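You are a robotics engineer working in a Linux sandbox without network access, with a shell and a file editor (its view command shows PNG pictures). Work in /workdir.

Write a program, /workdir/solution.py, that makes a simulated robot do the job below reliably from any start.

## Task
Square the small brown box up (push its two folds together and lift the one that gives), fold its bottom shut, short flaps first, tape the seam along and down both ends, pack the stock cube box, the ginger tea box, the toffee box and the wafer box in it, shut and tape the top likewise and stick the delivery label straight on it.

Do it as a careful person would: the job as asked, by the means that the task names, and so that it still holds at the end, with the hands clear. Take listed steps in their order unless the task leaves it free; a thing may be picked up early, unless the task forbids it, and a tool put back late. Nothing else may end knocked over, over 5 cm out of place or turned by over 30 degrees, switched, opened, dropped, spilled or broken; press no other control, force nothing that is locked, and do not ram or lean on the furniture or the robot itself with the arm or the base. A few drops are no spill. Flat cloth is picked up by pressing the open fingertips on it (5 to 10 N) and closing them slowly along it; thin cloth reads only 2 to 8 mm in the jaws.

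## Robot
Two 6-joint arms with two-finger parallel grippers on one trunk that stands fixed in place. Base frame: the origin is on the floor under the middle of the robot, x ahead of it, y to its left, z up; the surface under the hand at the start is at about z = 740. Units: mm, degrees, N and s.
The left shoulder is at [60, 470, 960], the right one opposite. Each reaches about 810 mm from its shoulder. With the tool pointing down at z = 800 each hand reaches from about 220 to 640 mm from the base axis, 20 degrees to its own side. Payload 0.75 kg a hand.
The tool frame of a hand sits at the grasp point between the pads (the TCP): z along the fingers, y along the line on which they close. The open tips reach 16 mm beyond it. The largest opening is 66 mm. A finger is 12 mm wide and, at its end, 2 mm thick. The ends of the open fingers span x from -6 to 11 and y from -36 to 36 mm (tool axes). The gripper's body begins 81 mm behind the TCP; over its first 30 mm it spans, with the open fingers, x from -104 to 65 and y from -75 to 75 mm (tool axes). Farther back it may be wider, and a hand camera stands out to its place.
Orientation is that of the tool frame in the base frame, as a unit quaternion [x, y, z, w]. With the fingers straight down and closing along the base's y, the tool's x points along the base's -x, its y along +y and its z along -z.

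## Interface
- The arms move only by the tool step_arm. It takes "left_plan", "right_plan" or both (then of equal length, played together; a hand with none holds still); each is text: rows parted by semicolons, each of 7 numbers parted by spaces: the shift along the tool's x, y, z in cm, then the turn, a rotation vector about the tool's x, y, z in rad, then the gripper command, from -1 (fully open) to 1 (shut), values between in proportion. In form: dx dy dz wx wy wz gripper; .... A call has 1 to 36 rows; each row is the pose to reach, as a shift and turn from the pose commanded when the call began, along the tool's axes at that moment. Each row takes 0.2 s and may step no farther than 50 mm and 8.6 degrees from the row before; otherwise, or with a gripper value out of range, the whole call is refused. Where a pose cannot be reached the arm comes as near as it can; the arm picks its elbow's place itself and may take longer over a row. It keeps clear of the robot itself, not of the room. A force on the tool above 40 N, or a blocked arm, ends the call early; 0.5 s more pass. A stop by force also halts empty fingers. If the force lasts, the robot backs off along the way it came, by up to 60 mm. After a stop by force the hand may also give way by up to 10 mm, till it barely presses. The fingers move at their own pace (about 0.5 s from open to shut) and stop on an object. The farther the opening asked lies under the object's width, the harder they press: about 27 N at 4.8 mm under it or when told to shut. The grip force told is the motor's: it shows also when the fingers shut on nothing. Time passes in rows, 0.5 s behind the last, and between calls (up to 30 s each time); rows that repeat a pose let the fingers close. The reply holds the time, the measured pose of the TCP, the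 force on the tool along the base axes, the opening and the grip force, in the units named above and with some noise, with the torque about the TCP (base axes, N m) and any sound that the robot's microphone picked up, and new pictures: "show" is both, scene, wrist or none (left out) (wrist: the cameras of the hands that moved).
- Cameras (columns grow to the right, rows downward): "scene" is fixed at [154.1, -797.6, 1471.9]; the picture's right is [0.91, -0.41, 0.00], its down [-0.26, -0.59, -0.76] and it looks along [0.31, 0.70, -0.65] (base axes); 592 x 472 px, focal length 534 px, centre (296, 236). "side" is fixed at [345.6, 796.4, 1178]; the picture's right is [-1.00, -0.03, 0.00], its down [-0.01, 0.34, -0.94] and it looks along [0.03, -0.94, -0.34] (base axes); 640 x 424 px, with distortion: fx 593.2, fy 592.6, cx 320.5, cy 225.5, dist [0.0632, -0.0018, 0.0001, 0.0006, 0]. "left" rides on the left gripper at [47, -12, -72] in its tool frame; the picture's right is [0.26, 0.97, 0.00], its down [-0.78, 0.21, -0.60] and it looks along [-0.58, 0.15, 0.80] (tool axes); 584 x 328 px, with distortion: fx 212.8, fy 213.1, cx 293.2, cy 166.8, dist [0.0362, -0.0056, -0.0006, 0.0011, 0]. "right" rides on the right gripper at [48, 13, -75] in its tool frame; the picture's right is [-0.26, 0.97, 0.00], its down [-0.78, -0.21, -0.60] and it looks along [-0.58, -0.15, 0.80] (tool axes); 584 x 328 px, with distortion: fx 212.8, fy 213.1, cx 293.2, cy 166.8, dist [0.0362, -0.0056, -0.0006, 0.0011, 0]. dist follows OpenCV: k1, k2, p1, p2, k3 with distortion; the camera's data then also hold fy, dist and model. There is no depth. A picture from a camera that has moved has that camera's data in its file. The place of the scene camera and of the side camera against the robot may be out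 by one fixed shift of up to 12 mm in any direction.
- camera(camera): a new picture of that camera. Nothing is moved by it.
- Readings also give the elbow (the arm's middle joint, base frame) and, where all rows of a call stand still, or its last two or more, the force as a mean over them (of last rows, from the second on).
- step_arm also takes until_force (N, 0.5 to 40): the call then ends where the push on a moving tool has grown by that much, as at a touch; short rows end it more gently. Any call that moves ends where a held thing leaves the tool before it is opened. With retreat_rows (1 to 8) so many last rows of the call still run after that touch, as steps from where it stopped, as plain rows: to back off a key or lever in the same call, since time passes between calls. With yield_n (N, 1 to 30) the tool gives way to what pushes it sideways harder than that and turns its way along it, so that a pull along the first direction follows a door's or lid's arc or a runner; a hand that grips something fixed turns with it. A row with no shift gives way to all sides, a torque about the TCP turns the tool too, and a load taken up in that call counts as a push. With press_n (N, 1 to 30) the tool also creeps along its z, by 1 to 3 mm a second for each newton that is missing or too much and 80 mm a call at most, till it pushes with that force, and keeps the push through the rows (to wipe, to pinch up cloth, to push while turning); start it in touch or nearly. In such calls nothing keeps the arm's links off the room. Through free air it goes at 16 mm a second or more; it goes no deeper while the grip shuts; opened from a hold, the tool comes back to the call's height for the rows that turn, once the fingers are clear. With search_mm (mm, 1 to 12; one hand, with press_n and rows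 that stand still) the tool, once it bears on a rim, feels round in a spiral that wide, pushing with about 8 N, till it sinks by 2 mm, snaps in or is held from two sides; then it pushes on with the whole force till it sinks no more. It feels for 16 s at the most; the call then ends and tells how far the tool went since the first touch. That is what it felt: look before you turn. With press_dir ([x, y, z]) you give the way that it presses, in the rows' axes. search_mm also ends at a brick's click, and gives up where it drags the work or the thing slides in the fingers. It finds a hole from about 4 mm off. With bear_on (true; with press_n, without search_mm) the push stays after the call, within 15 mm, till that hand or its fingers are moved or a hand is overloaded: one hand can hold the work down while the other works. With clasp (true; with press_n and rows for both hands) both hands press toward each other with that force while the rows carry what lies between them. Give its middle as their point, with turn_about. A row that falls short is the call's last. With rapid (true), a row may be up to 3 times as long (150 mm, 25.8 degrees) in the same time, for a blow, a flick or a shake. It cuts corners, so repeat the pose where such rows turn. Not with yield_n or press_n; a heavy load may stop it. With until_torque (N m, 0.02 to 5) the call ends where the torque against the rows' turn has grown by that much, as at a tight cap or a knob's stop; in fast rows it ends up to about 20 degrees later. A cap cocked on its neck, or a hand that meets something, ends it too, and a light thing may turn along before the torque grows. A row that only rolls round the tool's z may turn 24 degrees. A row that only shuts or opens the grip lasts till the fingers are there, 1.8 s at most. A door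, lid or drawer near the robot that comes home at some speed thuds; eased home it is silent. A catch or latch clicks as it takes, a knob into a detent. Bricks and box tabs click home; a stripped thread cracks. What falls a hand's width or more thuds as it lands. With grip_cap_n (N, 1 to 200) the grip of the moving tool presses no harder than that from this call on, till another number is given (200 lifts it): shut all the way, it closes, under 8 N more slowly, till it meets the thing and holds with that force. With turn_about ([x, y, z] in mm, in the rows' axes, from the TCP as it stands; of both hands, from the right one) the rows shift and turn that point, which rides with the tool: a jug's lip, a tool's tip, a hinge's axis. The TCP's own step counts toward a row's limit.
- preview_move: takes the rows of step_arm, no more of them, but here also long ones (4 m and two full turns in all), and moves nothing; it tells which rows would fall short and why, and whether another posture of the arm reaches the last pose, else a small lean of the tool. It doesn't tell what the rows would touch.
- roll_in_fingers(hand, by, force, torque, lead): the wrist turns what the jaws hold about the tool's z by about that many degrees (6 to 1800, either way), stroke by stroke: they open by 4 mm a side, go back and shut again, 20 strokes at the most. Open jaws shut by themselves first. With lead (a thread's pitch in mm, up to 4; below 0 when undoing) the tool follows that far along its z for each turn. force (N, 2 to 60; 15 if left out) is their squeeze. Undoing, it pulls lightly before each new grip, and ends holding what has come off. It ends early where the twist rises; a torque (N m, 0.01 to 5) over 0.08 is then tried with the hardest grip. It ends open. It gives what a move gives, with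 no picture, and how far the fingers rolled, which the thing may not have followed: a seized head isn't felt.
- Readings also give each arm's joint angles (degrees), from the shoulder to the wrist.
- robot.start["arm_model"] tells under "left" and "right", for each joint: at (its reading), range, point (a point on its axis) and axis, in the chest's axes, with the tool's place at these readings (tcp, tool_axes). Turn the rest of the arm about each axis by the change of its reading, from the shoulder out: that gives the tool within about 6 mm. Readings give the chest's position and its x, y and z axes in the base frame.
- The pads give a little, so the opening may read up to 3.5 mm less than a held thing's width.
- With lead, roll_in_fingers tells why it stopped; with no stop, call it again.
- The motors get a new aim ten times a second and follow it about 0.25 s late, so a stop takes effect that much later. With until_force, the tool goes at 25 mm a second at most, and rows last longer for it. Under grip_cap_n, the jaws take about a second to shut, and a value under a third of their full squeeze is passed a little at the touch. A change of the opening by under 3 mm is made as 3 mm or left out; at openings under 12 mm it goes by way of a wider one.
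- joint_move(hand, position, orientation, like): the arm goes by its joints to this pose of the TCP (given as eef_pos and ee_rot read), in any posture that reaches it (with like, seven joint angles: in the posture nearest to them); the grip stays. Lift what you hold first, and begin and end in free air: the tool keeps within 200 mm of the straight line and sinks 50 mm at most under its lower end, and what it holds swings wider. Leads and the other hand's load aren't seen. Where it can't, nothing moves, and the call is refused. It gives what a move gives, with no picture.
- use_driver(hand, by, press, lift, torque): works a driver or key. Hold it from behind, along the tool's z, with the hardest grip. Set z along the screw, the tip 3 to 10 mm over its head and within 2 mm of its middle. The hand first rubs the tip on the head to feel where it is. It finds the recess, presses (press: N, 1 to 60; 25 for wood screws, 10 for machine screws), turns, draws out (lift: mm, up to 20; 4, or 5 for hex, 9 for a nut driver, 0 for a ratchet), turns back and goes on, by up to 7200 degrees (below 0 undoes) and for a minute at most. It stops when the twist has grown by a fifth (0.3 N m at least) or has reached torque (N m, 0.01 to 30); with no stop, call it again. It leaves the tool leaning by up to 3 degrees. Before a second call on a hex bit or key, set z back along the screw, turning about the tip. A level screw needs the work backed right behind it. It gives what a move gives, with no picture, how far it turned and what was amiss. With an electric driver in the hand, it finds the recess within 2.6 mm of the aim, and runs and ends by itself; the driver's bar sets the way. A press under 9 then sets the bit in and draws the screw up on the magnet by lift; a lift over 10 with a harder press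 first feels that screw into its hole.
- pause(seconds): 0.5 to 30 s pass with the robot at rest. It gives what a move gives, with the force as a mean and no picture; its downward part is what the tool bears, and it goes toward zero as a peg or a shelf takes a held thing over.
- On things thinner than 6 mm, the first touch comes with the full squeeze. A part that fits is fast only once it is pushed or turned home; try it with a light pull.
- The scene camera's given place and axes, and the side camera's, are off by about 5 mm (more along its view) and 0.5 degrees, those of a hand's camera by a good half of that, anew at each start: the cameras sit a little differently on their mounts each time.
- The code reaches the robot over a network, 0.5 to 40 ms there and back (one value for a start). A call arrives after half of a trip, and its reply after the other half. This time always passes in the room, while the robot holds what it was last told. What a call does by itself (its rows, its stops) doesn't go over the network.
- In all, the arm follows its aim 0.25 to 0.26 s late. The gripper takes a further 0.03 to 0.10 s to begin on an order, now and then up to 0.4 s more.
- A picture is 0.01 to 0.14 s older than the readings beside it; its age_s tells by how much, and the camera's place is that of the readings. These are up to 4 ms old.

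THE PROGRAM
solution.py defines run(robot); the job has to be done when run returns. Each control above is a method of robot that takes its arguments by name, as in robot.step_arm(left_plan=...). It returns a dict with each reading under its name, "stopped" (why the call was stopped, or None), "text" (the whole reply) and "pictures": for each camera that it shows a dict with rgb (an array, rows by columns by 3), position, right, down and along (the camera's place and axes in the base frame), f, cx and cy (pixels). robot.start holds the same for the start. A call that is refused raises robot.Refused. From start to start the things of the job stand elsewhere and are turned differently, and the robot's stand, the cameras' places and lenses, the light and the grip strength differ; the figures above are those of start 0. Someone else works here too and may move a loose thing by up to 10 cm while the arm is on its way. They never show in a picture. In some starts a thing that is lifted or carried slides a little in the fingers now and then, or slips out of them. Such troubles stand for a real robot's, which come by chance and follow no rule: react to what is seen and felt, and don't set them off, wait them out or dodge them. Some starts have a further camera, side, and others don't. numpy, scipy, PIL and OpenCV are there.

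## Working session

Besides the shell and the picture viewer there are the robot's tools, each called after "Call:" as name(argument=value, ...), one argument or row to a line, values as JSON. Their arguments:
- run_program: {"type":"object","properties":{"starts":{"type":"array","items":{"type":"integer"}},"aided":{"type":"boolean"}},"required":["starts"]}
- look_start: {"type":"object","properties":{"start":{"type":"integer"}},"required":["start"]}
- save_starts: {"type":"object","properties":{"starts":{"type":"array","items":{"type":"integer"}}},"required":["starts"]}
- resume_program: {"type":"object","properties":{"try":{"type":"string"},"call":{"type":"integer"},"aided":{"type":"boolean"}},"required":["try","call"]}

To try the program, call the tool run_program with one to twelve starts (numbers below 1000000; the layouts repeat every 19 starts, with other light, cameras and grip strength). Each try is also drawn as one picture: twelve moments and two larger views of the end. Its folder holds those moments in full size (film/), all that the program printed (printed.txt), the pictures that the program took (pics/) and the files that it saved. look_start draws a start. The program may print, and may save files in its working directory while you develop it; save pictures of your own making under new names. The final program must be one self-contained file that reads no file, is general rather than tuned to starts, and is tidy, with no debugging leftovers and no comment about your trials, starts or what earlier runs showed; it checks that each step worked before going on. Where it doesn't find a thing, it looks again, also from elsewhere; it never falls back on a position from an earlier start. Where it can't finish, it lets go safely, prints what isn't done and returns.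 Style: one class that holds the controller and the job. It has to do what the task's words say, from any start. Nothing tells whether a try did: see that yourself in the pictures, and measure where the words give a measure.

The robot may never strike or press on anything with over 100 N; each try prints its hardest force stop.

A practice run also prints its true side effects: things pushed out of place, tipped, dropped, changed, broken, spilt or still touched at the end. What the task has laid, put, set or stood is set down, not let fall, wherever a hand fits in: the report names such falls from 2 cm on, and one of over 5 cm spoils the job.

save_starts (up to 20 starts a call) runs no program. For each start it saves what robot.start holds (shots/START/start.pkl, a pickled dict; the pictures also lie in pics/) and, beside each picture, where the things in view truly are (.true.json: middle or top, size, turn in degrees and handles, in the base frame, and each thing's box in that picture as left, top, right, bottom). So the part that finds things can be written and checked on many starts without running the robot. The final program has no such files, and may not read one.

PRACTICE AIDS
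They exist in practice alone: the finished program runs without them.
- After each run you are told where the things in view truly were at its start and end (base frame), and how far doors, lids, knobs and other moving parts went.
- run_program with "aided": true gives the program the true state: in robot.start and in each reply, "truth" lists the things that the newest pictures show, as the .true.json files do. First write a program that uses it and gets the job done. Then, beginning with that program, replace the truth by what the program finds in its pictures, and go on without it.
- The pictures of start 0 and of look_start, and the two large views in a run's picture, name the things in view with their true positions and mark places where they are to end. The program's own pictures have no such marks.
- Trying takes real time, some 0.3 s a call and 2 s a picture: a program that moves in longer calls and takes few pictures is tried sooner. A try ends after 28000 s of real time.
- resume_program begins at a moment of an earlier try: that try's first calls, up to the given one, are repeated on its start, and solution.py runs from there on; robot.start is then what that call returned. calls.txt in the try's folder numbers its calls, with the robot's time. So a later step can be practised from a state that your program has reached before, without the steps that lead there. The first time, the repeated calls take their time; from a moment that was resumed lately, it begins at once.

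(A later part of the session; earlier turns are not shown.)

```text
truly, parts that move: small brown box left bottom flap turns from 90 (shut) to 0 (open) degrees: 0 at the start, 0 to 128 on the way, 89.7 at the end; small brown box front bottom flap turns from 90 (shut) to 0 (open) degrees: 0 at the start, -1.3 to 90.3 on the way, 90 at the end; small brown box left wall turns from 90 (shut) to 0 (open) degrees: 2 at the start, 2 to 89.8 on the way, 89.7 at the end; small brown box back bottom flap turns from 90 (shut) to 0 (open) degrees: 0 at the start, -11.6 to 90.3 on the way, 90 at the end; small brown box back wall turns from 90 (shut) to 0 (open) degrees: 178 at the start, 90.2 to 178 on the way, 90.3 at the end; small brown box right bottom flap turns from 90 (shut) to 0 (open) degrees: -0 at the start, -0 to 122.3 on the way, 89.7 at the end; small brown box left top flap turns from 90 (shut) to 0 (open) degrees: 0 at the start, 0 to 115.1 on the way, 89.9 at the end; small brown box front top flap turns from 90 (shut) to 0 (open) degrees: 0 at the start, -24.5 to 90.3 on the way, 90.3 at the end
Could not pack 1 of the goods: a move was stopped in row 6 (left hand): the held thing left the tool; the commanded pose is now the measured one.
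The box is packed, taped and labelled.

start 299: the program ran to its end; ended at 1345 s after 475 calls; force stops 0; side effects: none; picture: runs/117_start299/film.png
truly, at the start (base frame, mm): small brown box middle [390.0, -75.0, 742.0], turned -90.0 degrees; stock cube box middle [315.0, 94.0, 755.0], turned -118.0 degrees; small brown box inside top [345.0, -75.0, 818.0], turned -90.0 degrees; ginger tea box middle [398.0, 232.0, 760.0], turned 9.0 degrees; toffee box middle [455.0, 147.0, 756.0], turned -86.0 degrees; wafer box middle [436.0, 321.0, 759.0], turned 7.0 degrees; delivery label middle [545.0, 180.0, 815.0], turned -90.0 degrees; small brown box front bottom flap middle [301.0, -75.0, 742.0], turned to 0.0 degrees (shut 90.0, open 0.0); small brown box left bottom flap middle [305.0, -40.0, 748.0], turned to 0.0 degrees (shut 90.0, open 0.0); small brown box left wall middle [390.0, -40.0, 748.0], turned to 2.0 degrees (shut 90.0, open 0.0); small brown box back bottom flap middle [301.0, -225.0, 751.0], turned to 0.0 degrees (shut 90.0, open 0.0); small brown box back wall middle [390.0, -225.0, 751.0], turned to 178.0 degrees (shut 90.0, open 0.0); small brown box left top flap middle [475.0, -40.0, 748.0], turned to 0.0 degrees (shut 90.0, open 0.0); small brown box front top flap middle [479.0, -75.0, 742.0], turned to 0.0 degrees (shut 90.0, open 0.0); small brown box right bottom flap middle [305.0, -260.0, 744.0], turned to -0.0 degrees (shut 90.0, open 0.0); small brown box right wall middle [390.0, -260.0, 744.0], turned to 2.0 degrees (shut 90.0, open 0.0)
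truly, at the end (base frame, mm): small brown box middle [402.0, -52.0, 792.0], turned -35.0 degrees; stock cube box middle [341.0, -53.0, 762.0], turned -34.0 degrees; small brown box inside top [359.0, -115.0, 748.0], turned -35.0 degrees; ginger tea box middle [423.0, -106.0, 767.0], turned 147.0 degrees; toffee box middle [295.0, -121.0, 763.0], turned 145.0 degrees; wafer box middle [378.0, -178.0, 766.0], turned 144.0 degrees; delivery label middle [374.0, -88.0, 845.0], turned -125.0 degrees; red tape gun middle [419.0, -487.0, 769.0], turned 9.0 degrees; small brown box back top flap middle [337.0, -147.0, 843.0], turned to 90.2 degrees (shut 90.0, open 0.0); small brown box back wall middle [315.0, -178.0, 792.0], turned to 90.3 degrees (shut 90.0, open 0.0); small brown box right top flap middle [419.0, -157.0, 839.0], turned to 89.9 degrees (shut 90.0, open 0.0); small brown box right wall middle [450.0, -179.0, 792.0], turned to 89.7 degrees (shut 90.0, open 0.0)
truly, parts that move: small brown box front bottom flap turns from 90 (shut) to 0 (open) degrees: 0 at the start, -1.4 to 90.3 on the way, 90 at the end; small brown box left bottom flap turns from 90 (shut) to 0 (open) degrees: 0 at the start, 0 to 124.6 on the way, 89.7 at the end; small brown box left wall turns from 90 (shut) to 0 (open) degrees: 2 at the start, 2 to 92.2 on the way, 89.7 at the end; small brown box back bottom flap turns from 90 (shut) to 0 (open) degrees: 0 at the start, -10.2 to 90.3 on the way, 90 at the end; small brown box back wall turns from 90 (shut) to 0 (open) degrees: 178 at the start, 87.8 to 178 on the way, 90.3 at the end; small brown box left top flap turns from 90 (shut) to 0 (open) degrees: 0 at the start, 0 to 119 on the way, 89.9 at the end; small brown box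 front top flap turns from 90 (shut) to 0 (open) degrees: 0 at the start, -19.2 to 90.3 on the way, 90.3 at the end; small brown box right bottom flap turns from 90 (shut) to 0 (open) degrees: -0 at the start, -0 to 126.5 on the way, 89.7 at the end
Could not pack 3 of the goods: a move was stopped in row 5 (left hand): the held thing left the tool; the commanded pose is now the measured one.
The box is packed, taped and labelled.

start 300: the program ran to its end; ended at 1382 s after 523 calls; force stops 0; side effects: none; picture: runs/117_start300/film.png
truly, at the start (base frame, mm): small brown box middle [270.0, -191.0, 742.0], turned -76.0 degrees; stock cube box middle [253.0, 12.0, 755.0], turned 117.0 degrees; small brown box inside top [227.0, -202.0, 818.0], turned -76.0 degrees; ginger tea box middle [280.0, 212.0, 760.0], turned -116.0 degrees; toffee box middle [389.0, -7.0, 756.0], turned -14.0 degrees; wafer box middle [370.0, 105.0, 759.0], turned -82.0 degrees; delivery label middle [529.0, -11.0, 815.0], turned -86.0 degrees; small brown box back top flap middle [392.0, -315.0, 751.0], turned to 0.0 degrees (shut 90.0, open 0.0); small brown box right top flap middle [397.0, -350.0, 744.0], turned to -0.0 degrees (shut 90.0, open 0.0); small brown box front top flap middle [356.0, -170.0, 742.0], turned to 0.0 degrees (shut 90.0, open 0.0); small brown box back wall middle [306.0, -337.0, 751.0], turned to 178.0 degrees (shut 90.0, open 0.0); small brown box left top flap middle [344.0, -137.0, 748.0], turned to 0.0 degrees (shut 90.0, open 0.0); small brown box right wall middle [314.0, -371.0, 744.0], turned to 2.0 degrees (shut 90.0, open 0.0); small brown box left wall middle [262.0, -157.0, 748.0], turned to 2.0 degrees (shut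 90.0, open 0.0); small brown box back bottom flap middle [220.0, -358.0, 751.0], turned to 0.0 degrees (shut 90.0, open 0.0); small brown box right bottom flap middle [232.0, -391.0, 744.0], turned to -0.0 degrees (shut 90.0, open 0.0)
truly, at the end (base frame, mm): small brown box middle [306.0, -143.0, 792.0], turned -1.0 degrees; stock cube box middle [254.0, -177.0, 762.0], turned -1.0 degrees; small brown box inside top [304.0, -220.0, 748.0], turned -1.0 degrees; ginger tea box middle [359.0, -266.0, 767.0], turned -2.0 degrees; toffee box middle [255.0, -256.0, 763.0], turned -1.0 degrees; wafer box middle [359.0, -183.0, 766.0], turned -1.0 degrees; delivery label middle [305.0, -188.0, 845.0], turned -92.0 degrees; small brown box back top flap middle [303.0, -259.0, 843.0], turned to 90.2 degrees (shut 90.0, open 0.0); small brown box back wall middle [302.0, -297.0, 792.0], turned to 90.2 degrees (shut 90.0, open 0.0); small brown box left top flap middle [230.0, -218.0, 839.0], turned to 90.0 degrees (shut 90.0, open 0.0); small brown box right top flap middle [378.0, -222.0, 839.0], turned to 90.0 degrees (shut 90.0, open 0.0); red tape gun middle [414.0, -550.0, 769.0], turned 20.0 degrees; small brown box front top flap middle [305.0, -181.0, 843.0], turned to 90.3 degrees (shut 90.0, open 0.0); small brown box left wall middle [192.0, -217.0, 792.0], turned to 89.8 degrees (shut 90.0, open 0.0); small brown box right wall middle [416.0, -223.0, 792.0], turned to 89.8 degrees (shut 90.0, open 0.0); small brown box back bottom flap middle [303.0, -259.0, 742.0], turned to 90.0 degrees (shut 90.0, open 0.0)
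truly, parts that move: small brown box back top flap turns from 90 (shut) to 0 (open) degrees: 0 at the start, -24.9 to 90.3 on the way, 90.2 at the end; small brown box right top flap turns from 90 (shut) to 0 (open) degrees: -0 at the start, -0 to 124 on the way, 90 at the end; small brown box front top flap turns from 90 (shut) to 0 (open) degrees: 0 at the start, -25.5 to 90.3 on the way, 90.3 at the end; small brown box back wall turns from 90 (shut) to 0 (open) degrees: 178 at the start, 90.1 to 178 on the way, 90.2 at the end; small brown box left top flap turns from 90 (shut) to 0 (open) degrees: 0 at the start, 0 to 121 on the way, 90 at the end; small brown box right wall turns from 90 (shut) to 0 (open) degrees: 2 at the start, 2 to 89.9 on the way, 89.8 at the end; small brown box left wall turns from 90 (shut) to 0 (open) degrees: 2 at the start, 2 to 89.9 on the way, 89.8 at the end; small brown box back bottom flap turns from 90 (shut) to 0 (open) degrees: 0 at the start, -9.1 to 90.3 on the way, 90 at the end
The box is packed, taped and labelled.

start 301: the program ran to its end; ended at 1463 s after 541 calls; force stops 0; side effects: none; picture: runs/117_start301/film.png
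truly, at the start (base frame, mm): small brown box middle [385.0, -172.0, 742.0], turned -81.0 degrees; stock cube box middle [573.0, -47.0, 755.0], turned -34.0 degrees; small brown box inside top [341.0, -179.0, 818.0], turned -81.0 degrees; ginger tea box middle [416.0, 98.0, 760.0], turned -3.0 degrees; toffee box middle [485.0, 173.0, 756.0], turned -11.0 degrees; wafer box middle [441.0, 8.0, 759.0], turned 174.0 degrees; delivery label middle [642.0, 94.0, 815.0], turned -89.0 degrees; small brown box back wall middle [409.0, -320.0, 751.0], turned to 178.0 degrees (shut 90.0, open 0.0); small brown box back bottom flap middle [321.0, -334.0, 751.0], turned to 0.0 degrees (shut 90.0, open 0.0); small brown box right wall middle [414.0, -355.0, 744.0], turned to 2.0 degrees (shut 90.0, open 0.0); small brown box left wall middle [379.0, -137.0, 748.0], turned to 2.0 degrees (shut 90.0, open 0.0); small brown box back top flap middle [496.0, -306.0, 751.0], turned to 0.0 degrees (shut 90.0, open 0.0); small brown box front bottom flap middle [297.0, -186.0, 742.0], turned to 0.0 degrees (shut 90.0, open 0.0); small brown box right bottom flap middle [330.0, -368.0, 744.0], turned to -0.0 degrees (shut 90.0, open 0.0); small brown box left bottom flap middle [295.0, -150.0, 748.0], turned to 0.0 degrees (shut 90.0, open 0.0); small brown box front top flap middle [473.0, -158.0, 742.0], turned to 0.0 degrees (shut 90.0, open 0.0)
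truly, at the end (base frame, mm): small brown box middle [445.0, -59.0, 792.0], turned -37.0 degrees; stock cube box middle [380.0, -56.0, 762.0], turned 142.0 degrees; small brown box inside top [398.0, -120.0, 748.0], turned -37.0 degrees; ginger tea box middle [416.0, -192.0, 767.0], turned 145.0 degrees; toffee box middle [331.0, -122.0, 763.0], turned -37.0 degrees; wafer box middle [463.0, -125.0, 766.0], turned -36.0 degrees; delivery label middle [413.0, -98.0, 845.0], turned -129.0 degrees; small brown box back top flap middle [375.0, -151.0, 843.0], turned to 90.2 degrees (shut 90.0, open 0.0); small brown box back wall middle [351.0, -182.0, 792.0], turned to 90.2 degrees (shut 90.0, open 0.0); small brown box right top flap middle [457.0, -165.0, 839.0], turned to 90.0 degrees (shut 90.0, open 0.0); small brown box right wall middle [487.0, -189.0, 792.0], turned to 89.8 degrees (shut 90.0, open 0.0); small brown box front top flap middle [422.0, -90.0, 843.0], turned to 90.3 degrees (shut 90.0, open 0.0); small brown box left top flap middle [340.0, -76.0, 839.0], turned to 90.0 degrees (shut 90.0, open 0.0)
truly, parts that move: small brown box back wall turns from 90 (shut) to 0 (open) degrees: 178 at the start, 90.1 to 178 on the way, 90.2 at the end; small brown box back bottom flap turns from 90 (shut) to 0 (open) degrees: 0 at the start, -10.6 to 90.3 on the way, 90 at the end; small brown box right wall turns from 90 (shut) to 0 (open) degrees: 2 at the start, 2 to 89.9 on the way, 89.8 at the end; small brown box left wall turns from 90 (shut) to 0 (open) degrees: 2 at the start, 2 to 89.9 on the way, 89.8 at the end; small brown box back top flap turns from 90 (shut) to 0 (open) degrees: 0 at the start, -25.1 to 90.3 on the way, 90.2 at the end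; small brown box front bottom flap turns from 90 (shut) to 0 (open) degrees: 0 at the start, -1.3 to 90.3 on the way, 90 at the end; small brown box right bottom flap turns from 90 (shut) to 0 (open) degrees: -0 at the start, -0 to 129.7 on the way, 89.7 at the end; small brown box left bottom flap turns from 90 (shut) to 0 (open) degrees: 0 at the start, 0 to 124.9 on the way, 89.7 at the end
Could not pack 1 of the goods: the right hand cannot get at its work.
The box is packed, taped and labelled.
```

```bash
cd /workdir; cat tools/tapesheet.py; python3 tools/tapesheet.py 117; ls view/tape_117*
```

```text
"""contact sheet: the tape checks (bottom, top) and the last look at the label, from the pictures that a try took"""
import sys, glob, json, numpy as np, cv2
def row(d):
    shots = [(p, json.load(open(p[:-3] + 'json'))) for p in sorted(glob.glob(d + '/pics/*_right.png'))]
    out = []
    # a tape check has its target 22 degrees below the axis, 180..280 mm off; seam checks aim at the top's height
    def target(c, z):
        v = np.cos(np.radians(22)) * np.array(c['along']) + np.sin(np.radians(22)) * np.array(c['down'])
        s = (z - c['position'][2]) / v[2]
        return np.array(c['position']) + s * v, s
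    end = len(shots) - 2
    for top in (846, 920):
        found = None
        for k in range(end):
            for n in (1, 2, 3):
                for m in (1, 2, 3):
                    if k + n + m >= len(shots): continue
                    (a, sa), (b, sb), (c, sc) = target(shots[k][1], top - 21.5), target(shots[k + n][1], top), target(shots[k + n + m][1], top - 21.5)
                    if all(140 < s < 330 for s in (sa, sb, sc)) and 150 < a[0] - c[0] < 260 and np.linalg.norm((a + c) / 2 - b) < 60 and np.linalg.norm(b[:2] - [355, -120]) < 80:
                        if found is None or k > found[0]: found = (k, k + n, k + n + m)
        out = ([cv2.imread(shots[k][0])[110:, 130:460] for k in found] if found else [np.zeros((218, 330, 3), np.uint8)] * 3) + out
        end = found[0] - 25 if found else end
    out.append(cv2.imread(shots[-1][0])[:218, 130:460])
    im = np.hstack([cv2.resize(o, (260, 172), interpolation=cv2.INTER_AREA) for o in out])
    cv2.putText(im, d.split('start')[1], (2, 16), 0, .6, (0, 255, 255), 2)
    return im
dirs = [d for d in sorted(glob.glob('runs/%s_start*' % sys.argv[1])) if len(sys.argv) < 3 or d.split('start')[1] in sys.argv[2:]]
for i in range(0, len(dirs), 6):
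    cv2.imwrite('view/tape_%s_%d.png' % (sys.argv[1], i // 6), np.vstack([row(d) for d in dirs[i:i + 6]]))
view/tape_117_0.png
view/tape_117_1.png
```

View /workdir/view/tape_117_0.png

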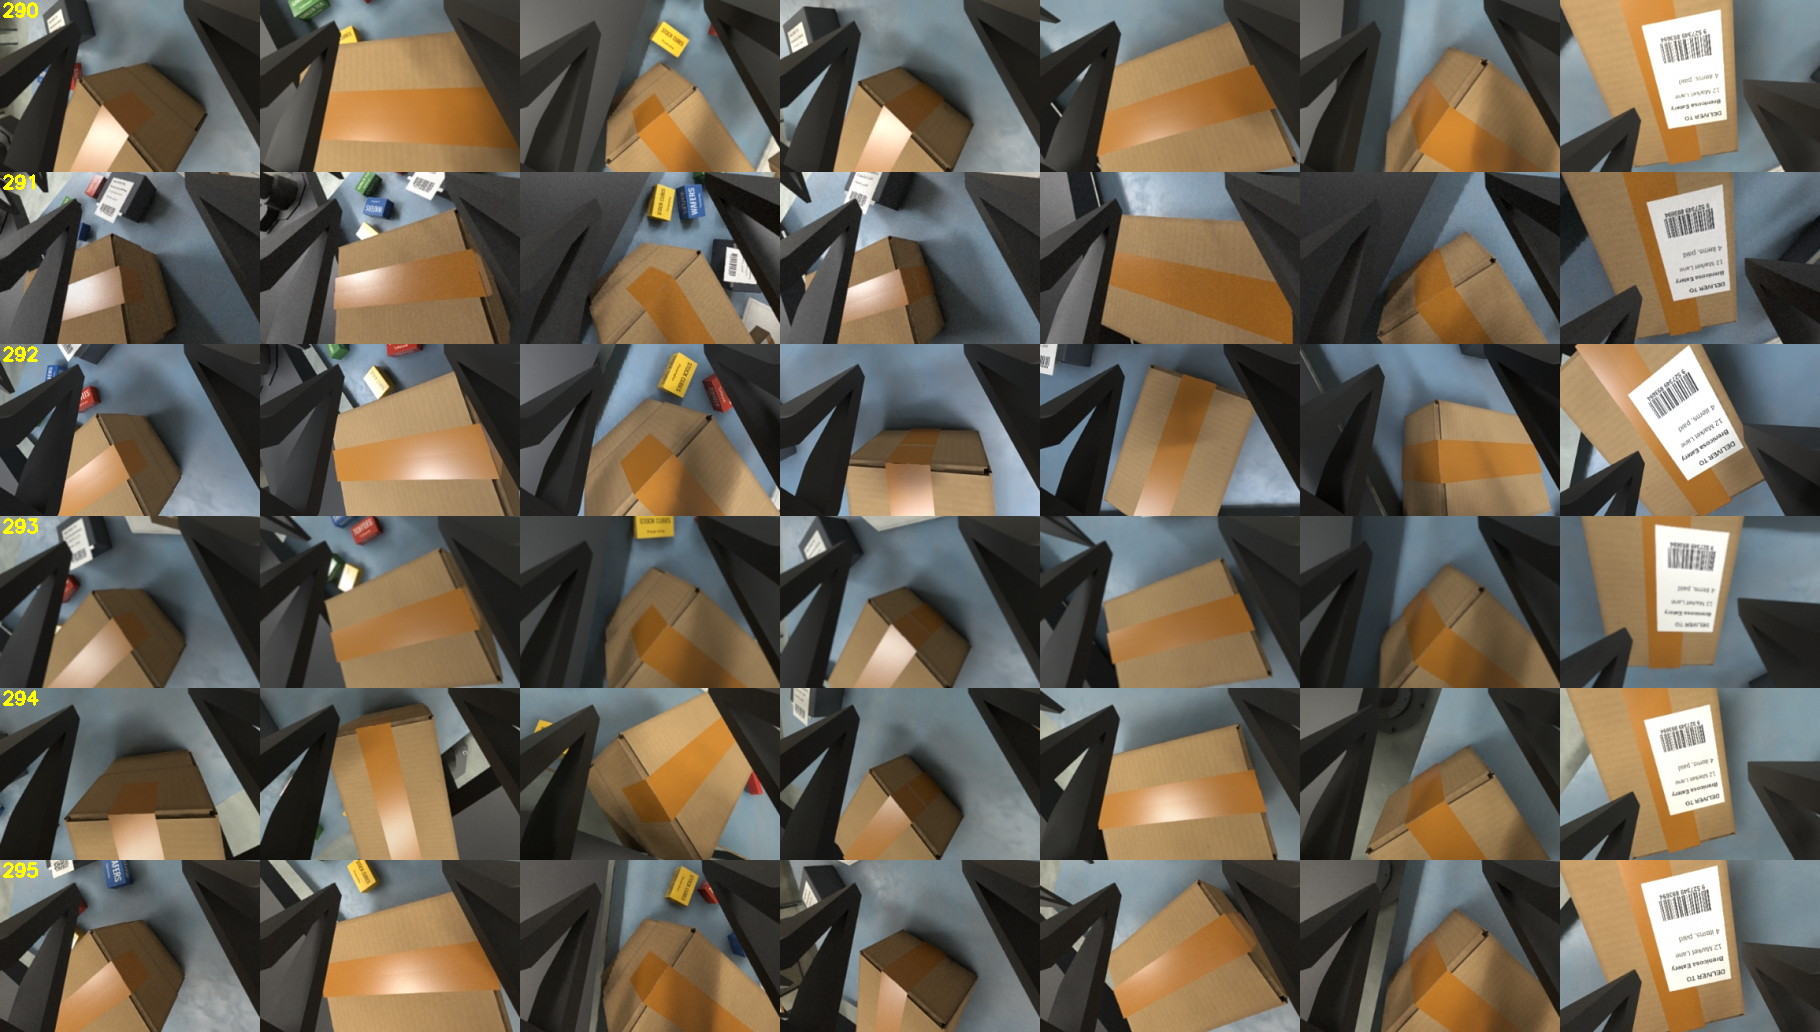

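View /workdir/view/tape_117_1.png

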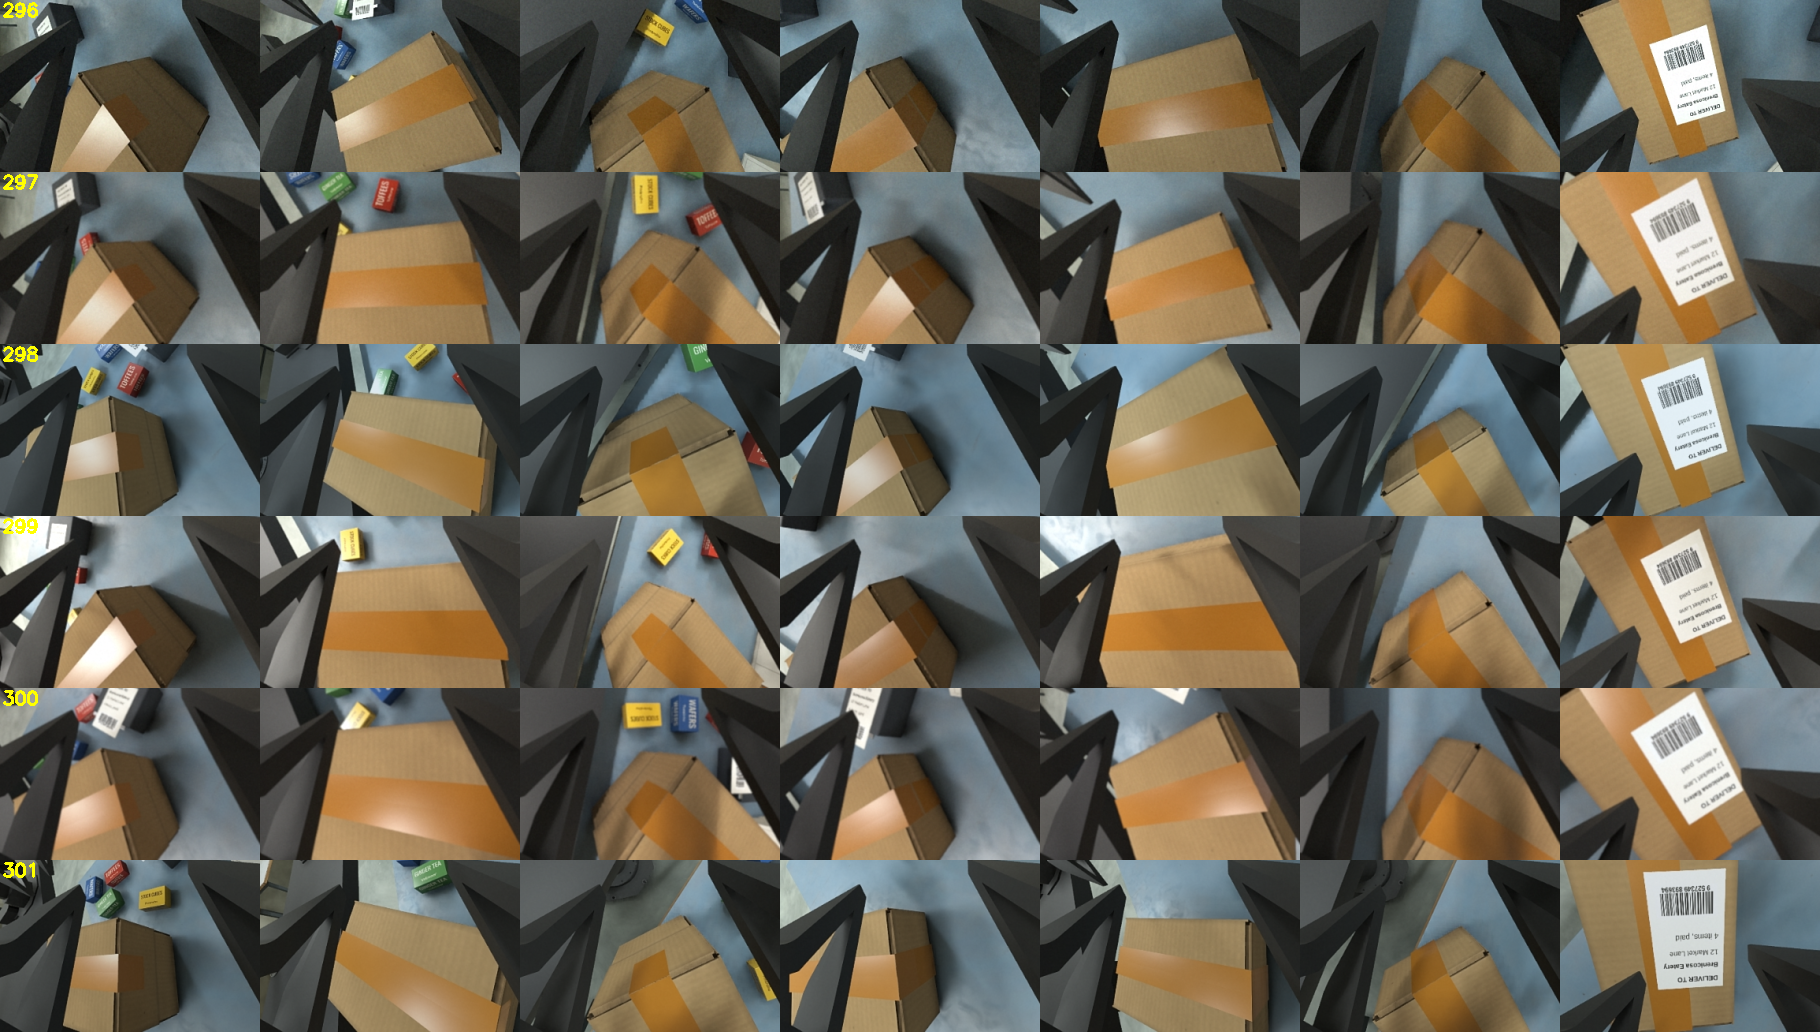

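```bash
cd /workdir && sed 's/(260, 172), interpolation=cv2.INTER_AREA/(660, 436), interpolation=cv2.INTER_CUBIC/; s#view/tape_#view/tapebig_#; s/for o in out\])/for o in (out[0], out[2])])/' tools/tapesheet.py > /tmp/tb.py && python3 /tmp/tb.py 117 291 299 && ls view/tapebig_117*; cmp solution.py bak/final117.py && echo same
```

```text
view/tapebig_117_0.png
same
```

View /workdir/view/tapebig_117_0.png

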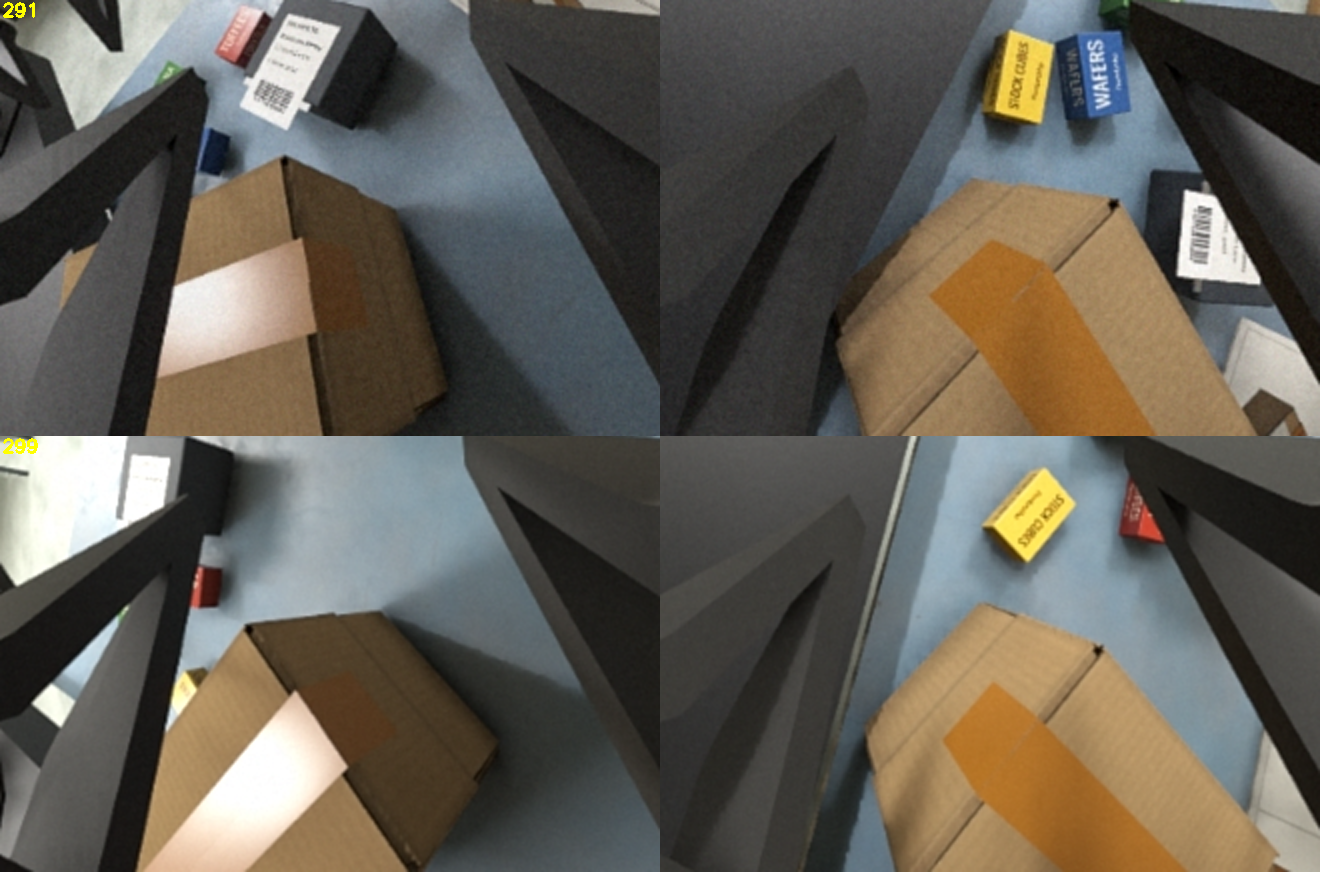

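View /workdir/runs/117_start297/film.png

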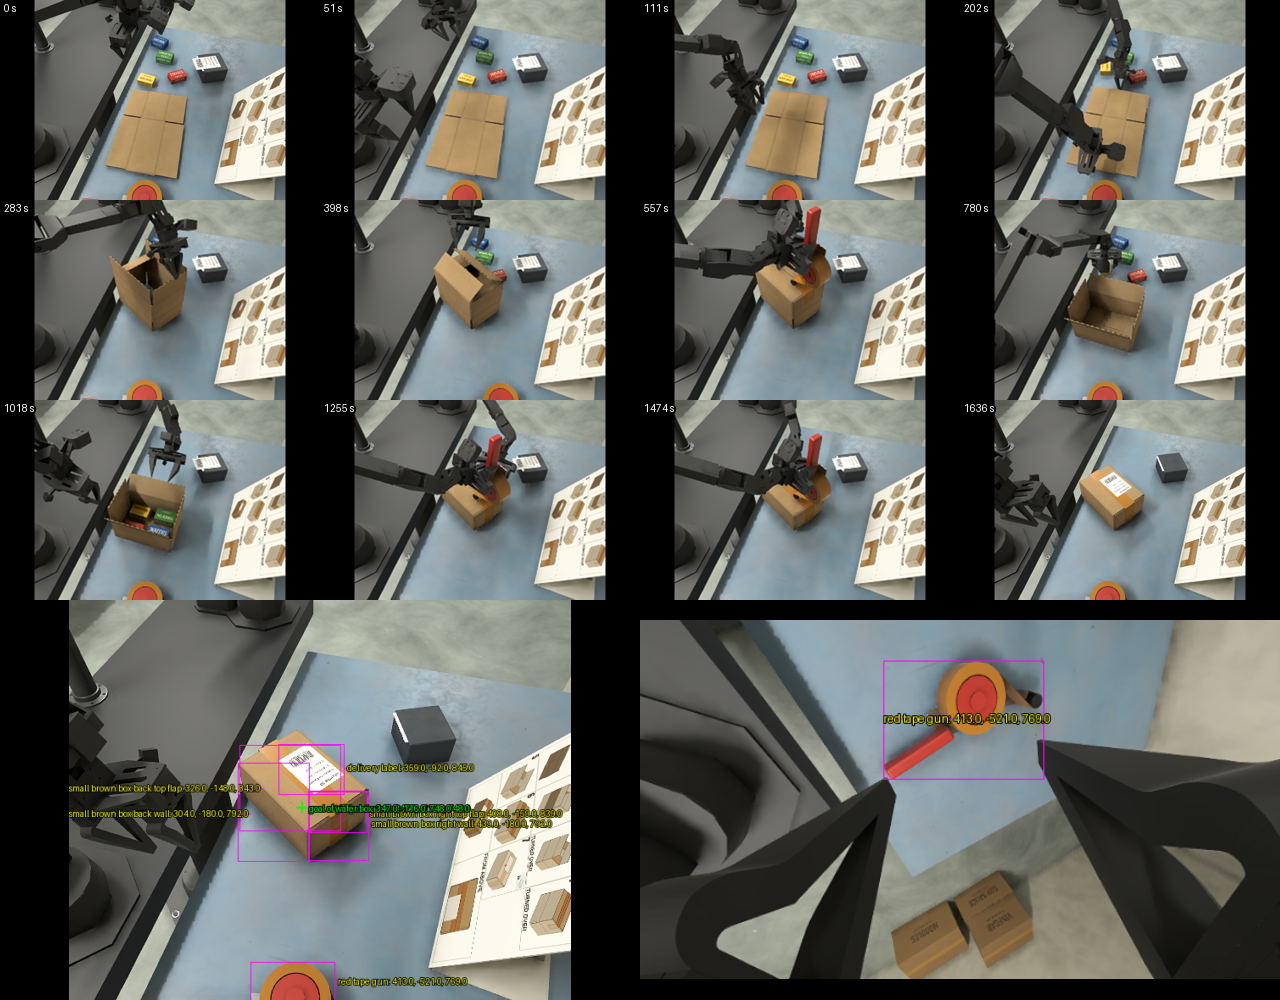

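```bash
cd /workdir && cmp solution.py bak/final117.py && echo "solution.py is the tested file"; grep -n -i "truth\|trial\|debug\|start [0-9]\|earlier run\|imwrite\|pickle\|[^_.a-z]open(" solution.py; grep -n "^class \|^def run\|^import\|^from\|print(" solution.py
```

```text
solution.py is the tested file
1249:                        trial = worth(x + step) if step.any() else score
1250:                        if trial > score + 2:
1251:                            score, x = trial, x + step
5:import itertools
6:import math
7:import re
8:from functools import partial
10:import cv2
11:import numpy as np
12:from scipy.ndimage import gaussian_filter, map_coordinates
13:from scipy.optimize import minimize
14:from scipy.spatial.transform import Rotation
254:def footprint(x, margin=0):
413:    return {CARD: [corners(solid) for solid in (*box_solids('upright', x), footprint(x, -4))]}
802:class Packer:
1724:            yield min(2 * gap(footprint(x), fixed), (x[0] - self.table[0]) / 2 - 25)
1728:            yield 2 * min(gap(footprint(x), fixed), gap(footprint(x - CREEP), fixed))
1780:        areas = [footprint(self.bench - CREEP, 10), footprint(self.filling, 45), footprint(self.filling + 120 * EX, 45)]
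2430:            print('Could not %s: %s.' % (what, trouble))
2458:        print('Not done: %s.' % ', '.join(undone) if undone else 'The box is packed, taped and labelled.')
2461:def run(robot):
```

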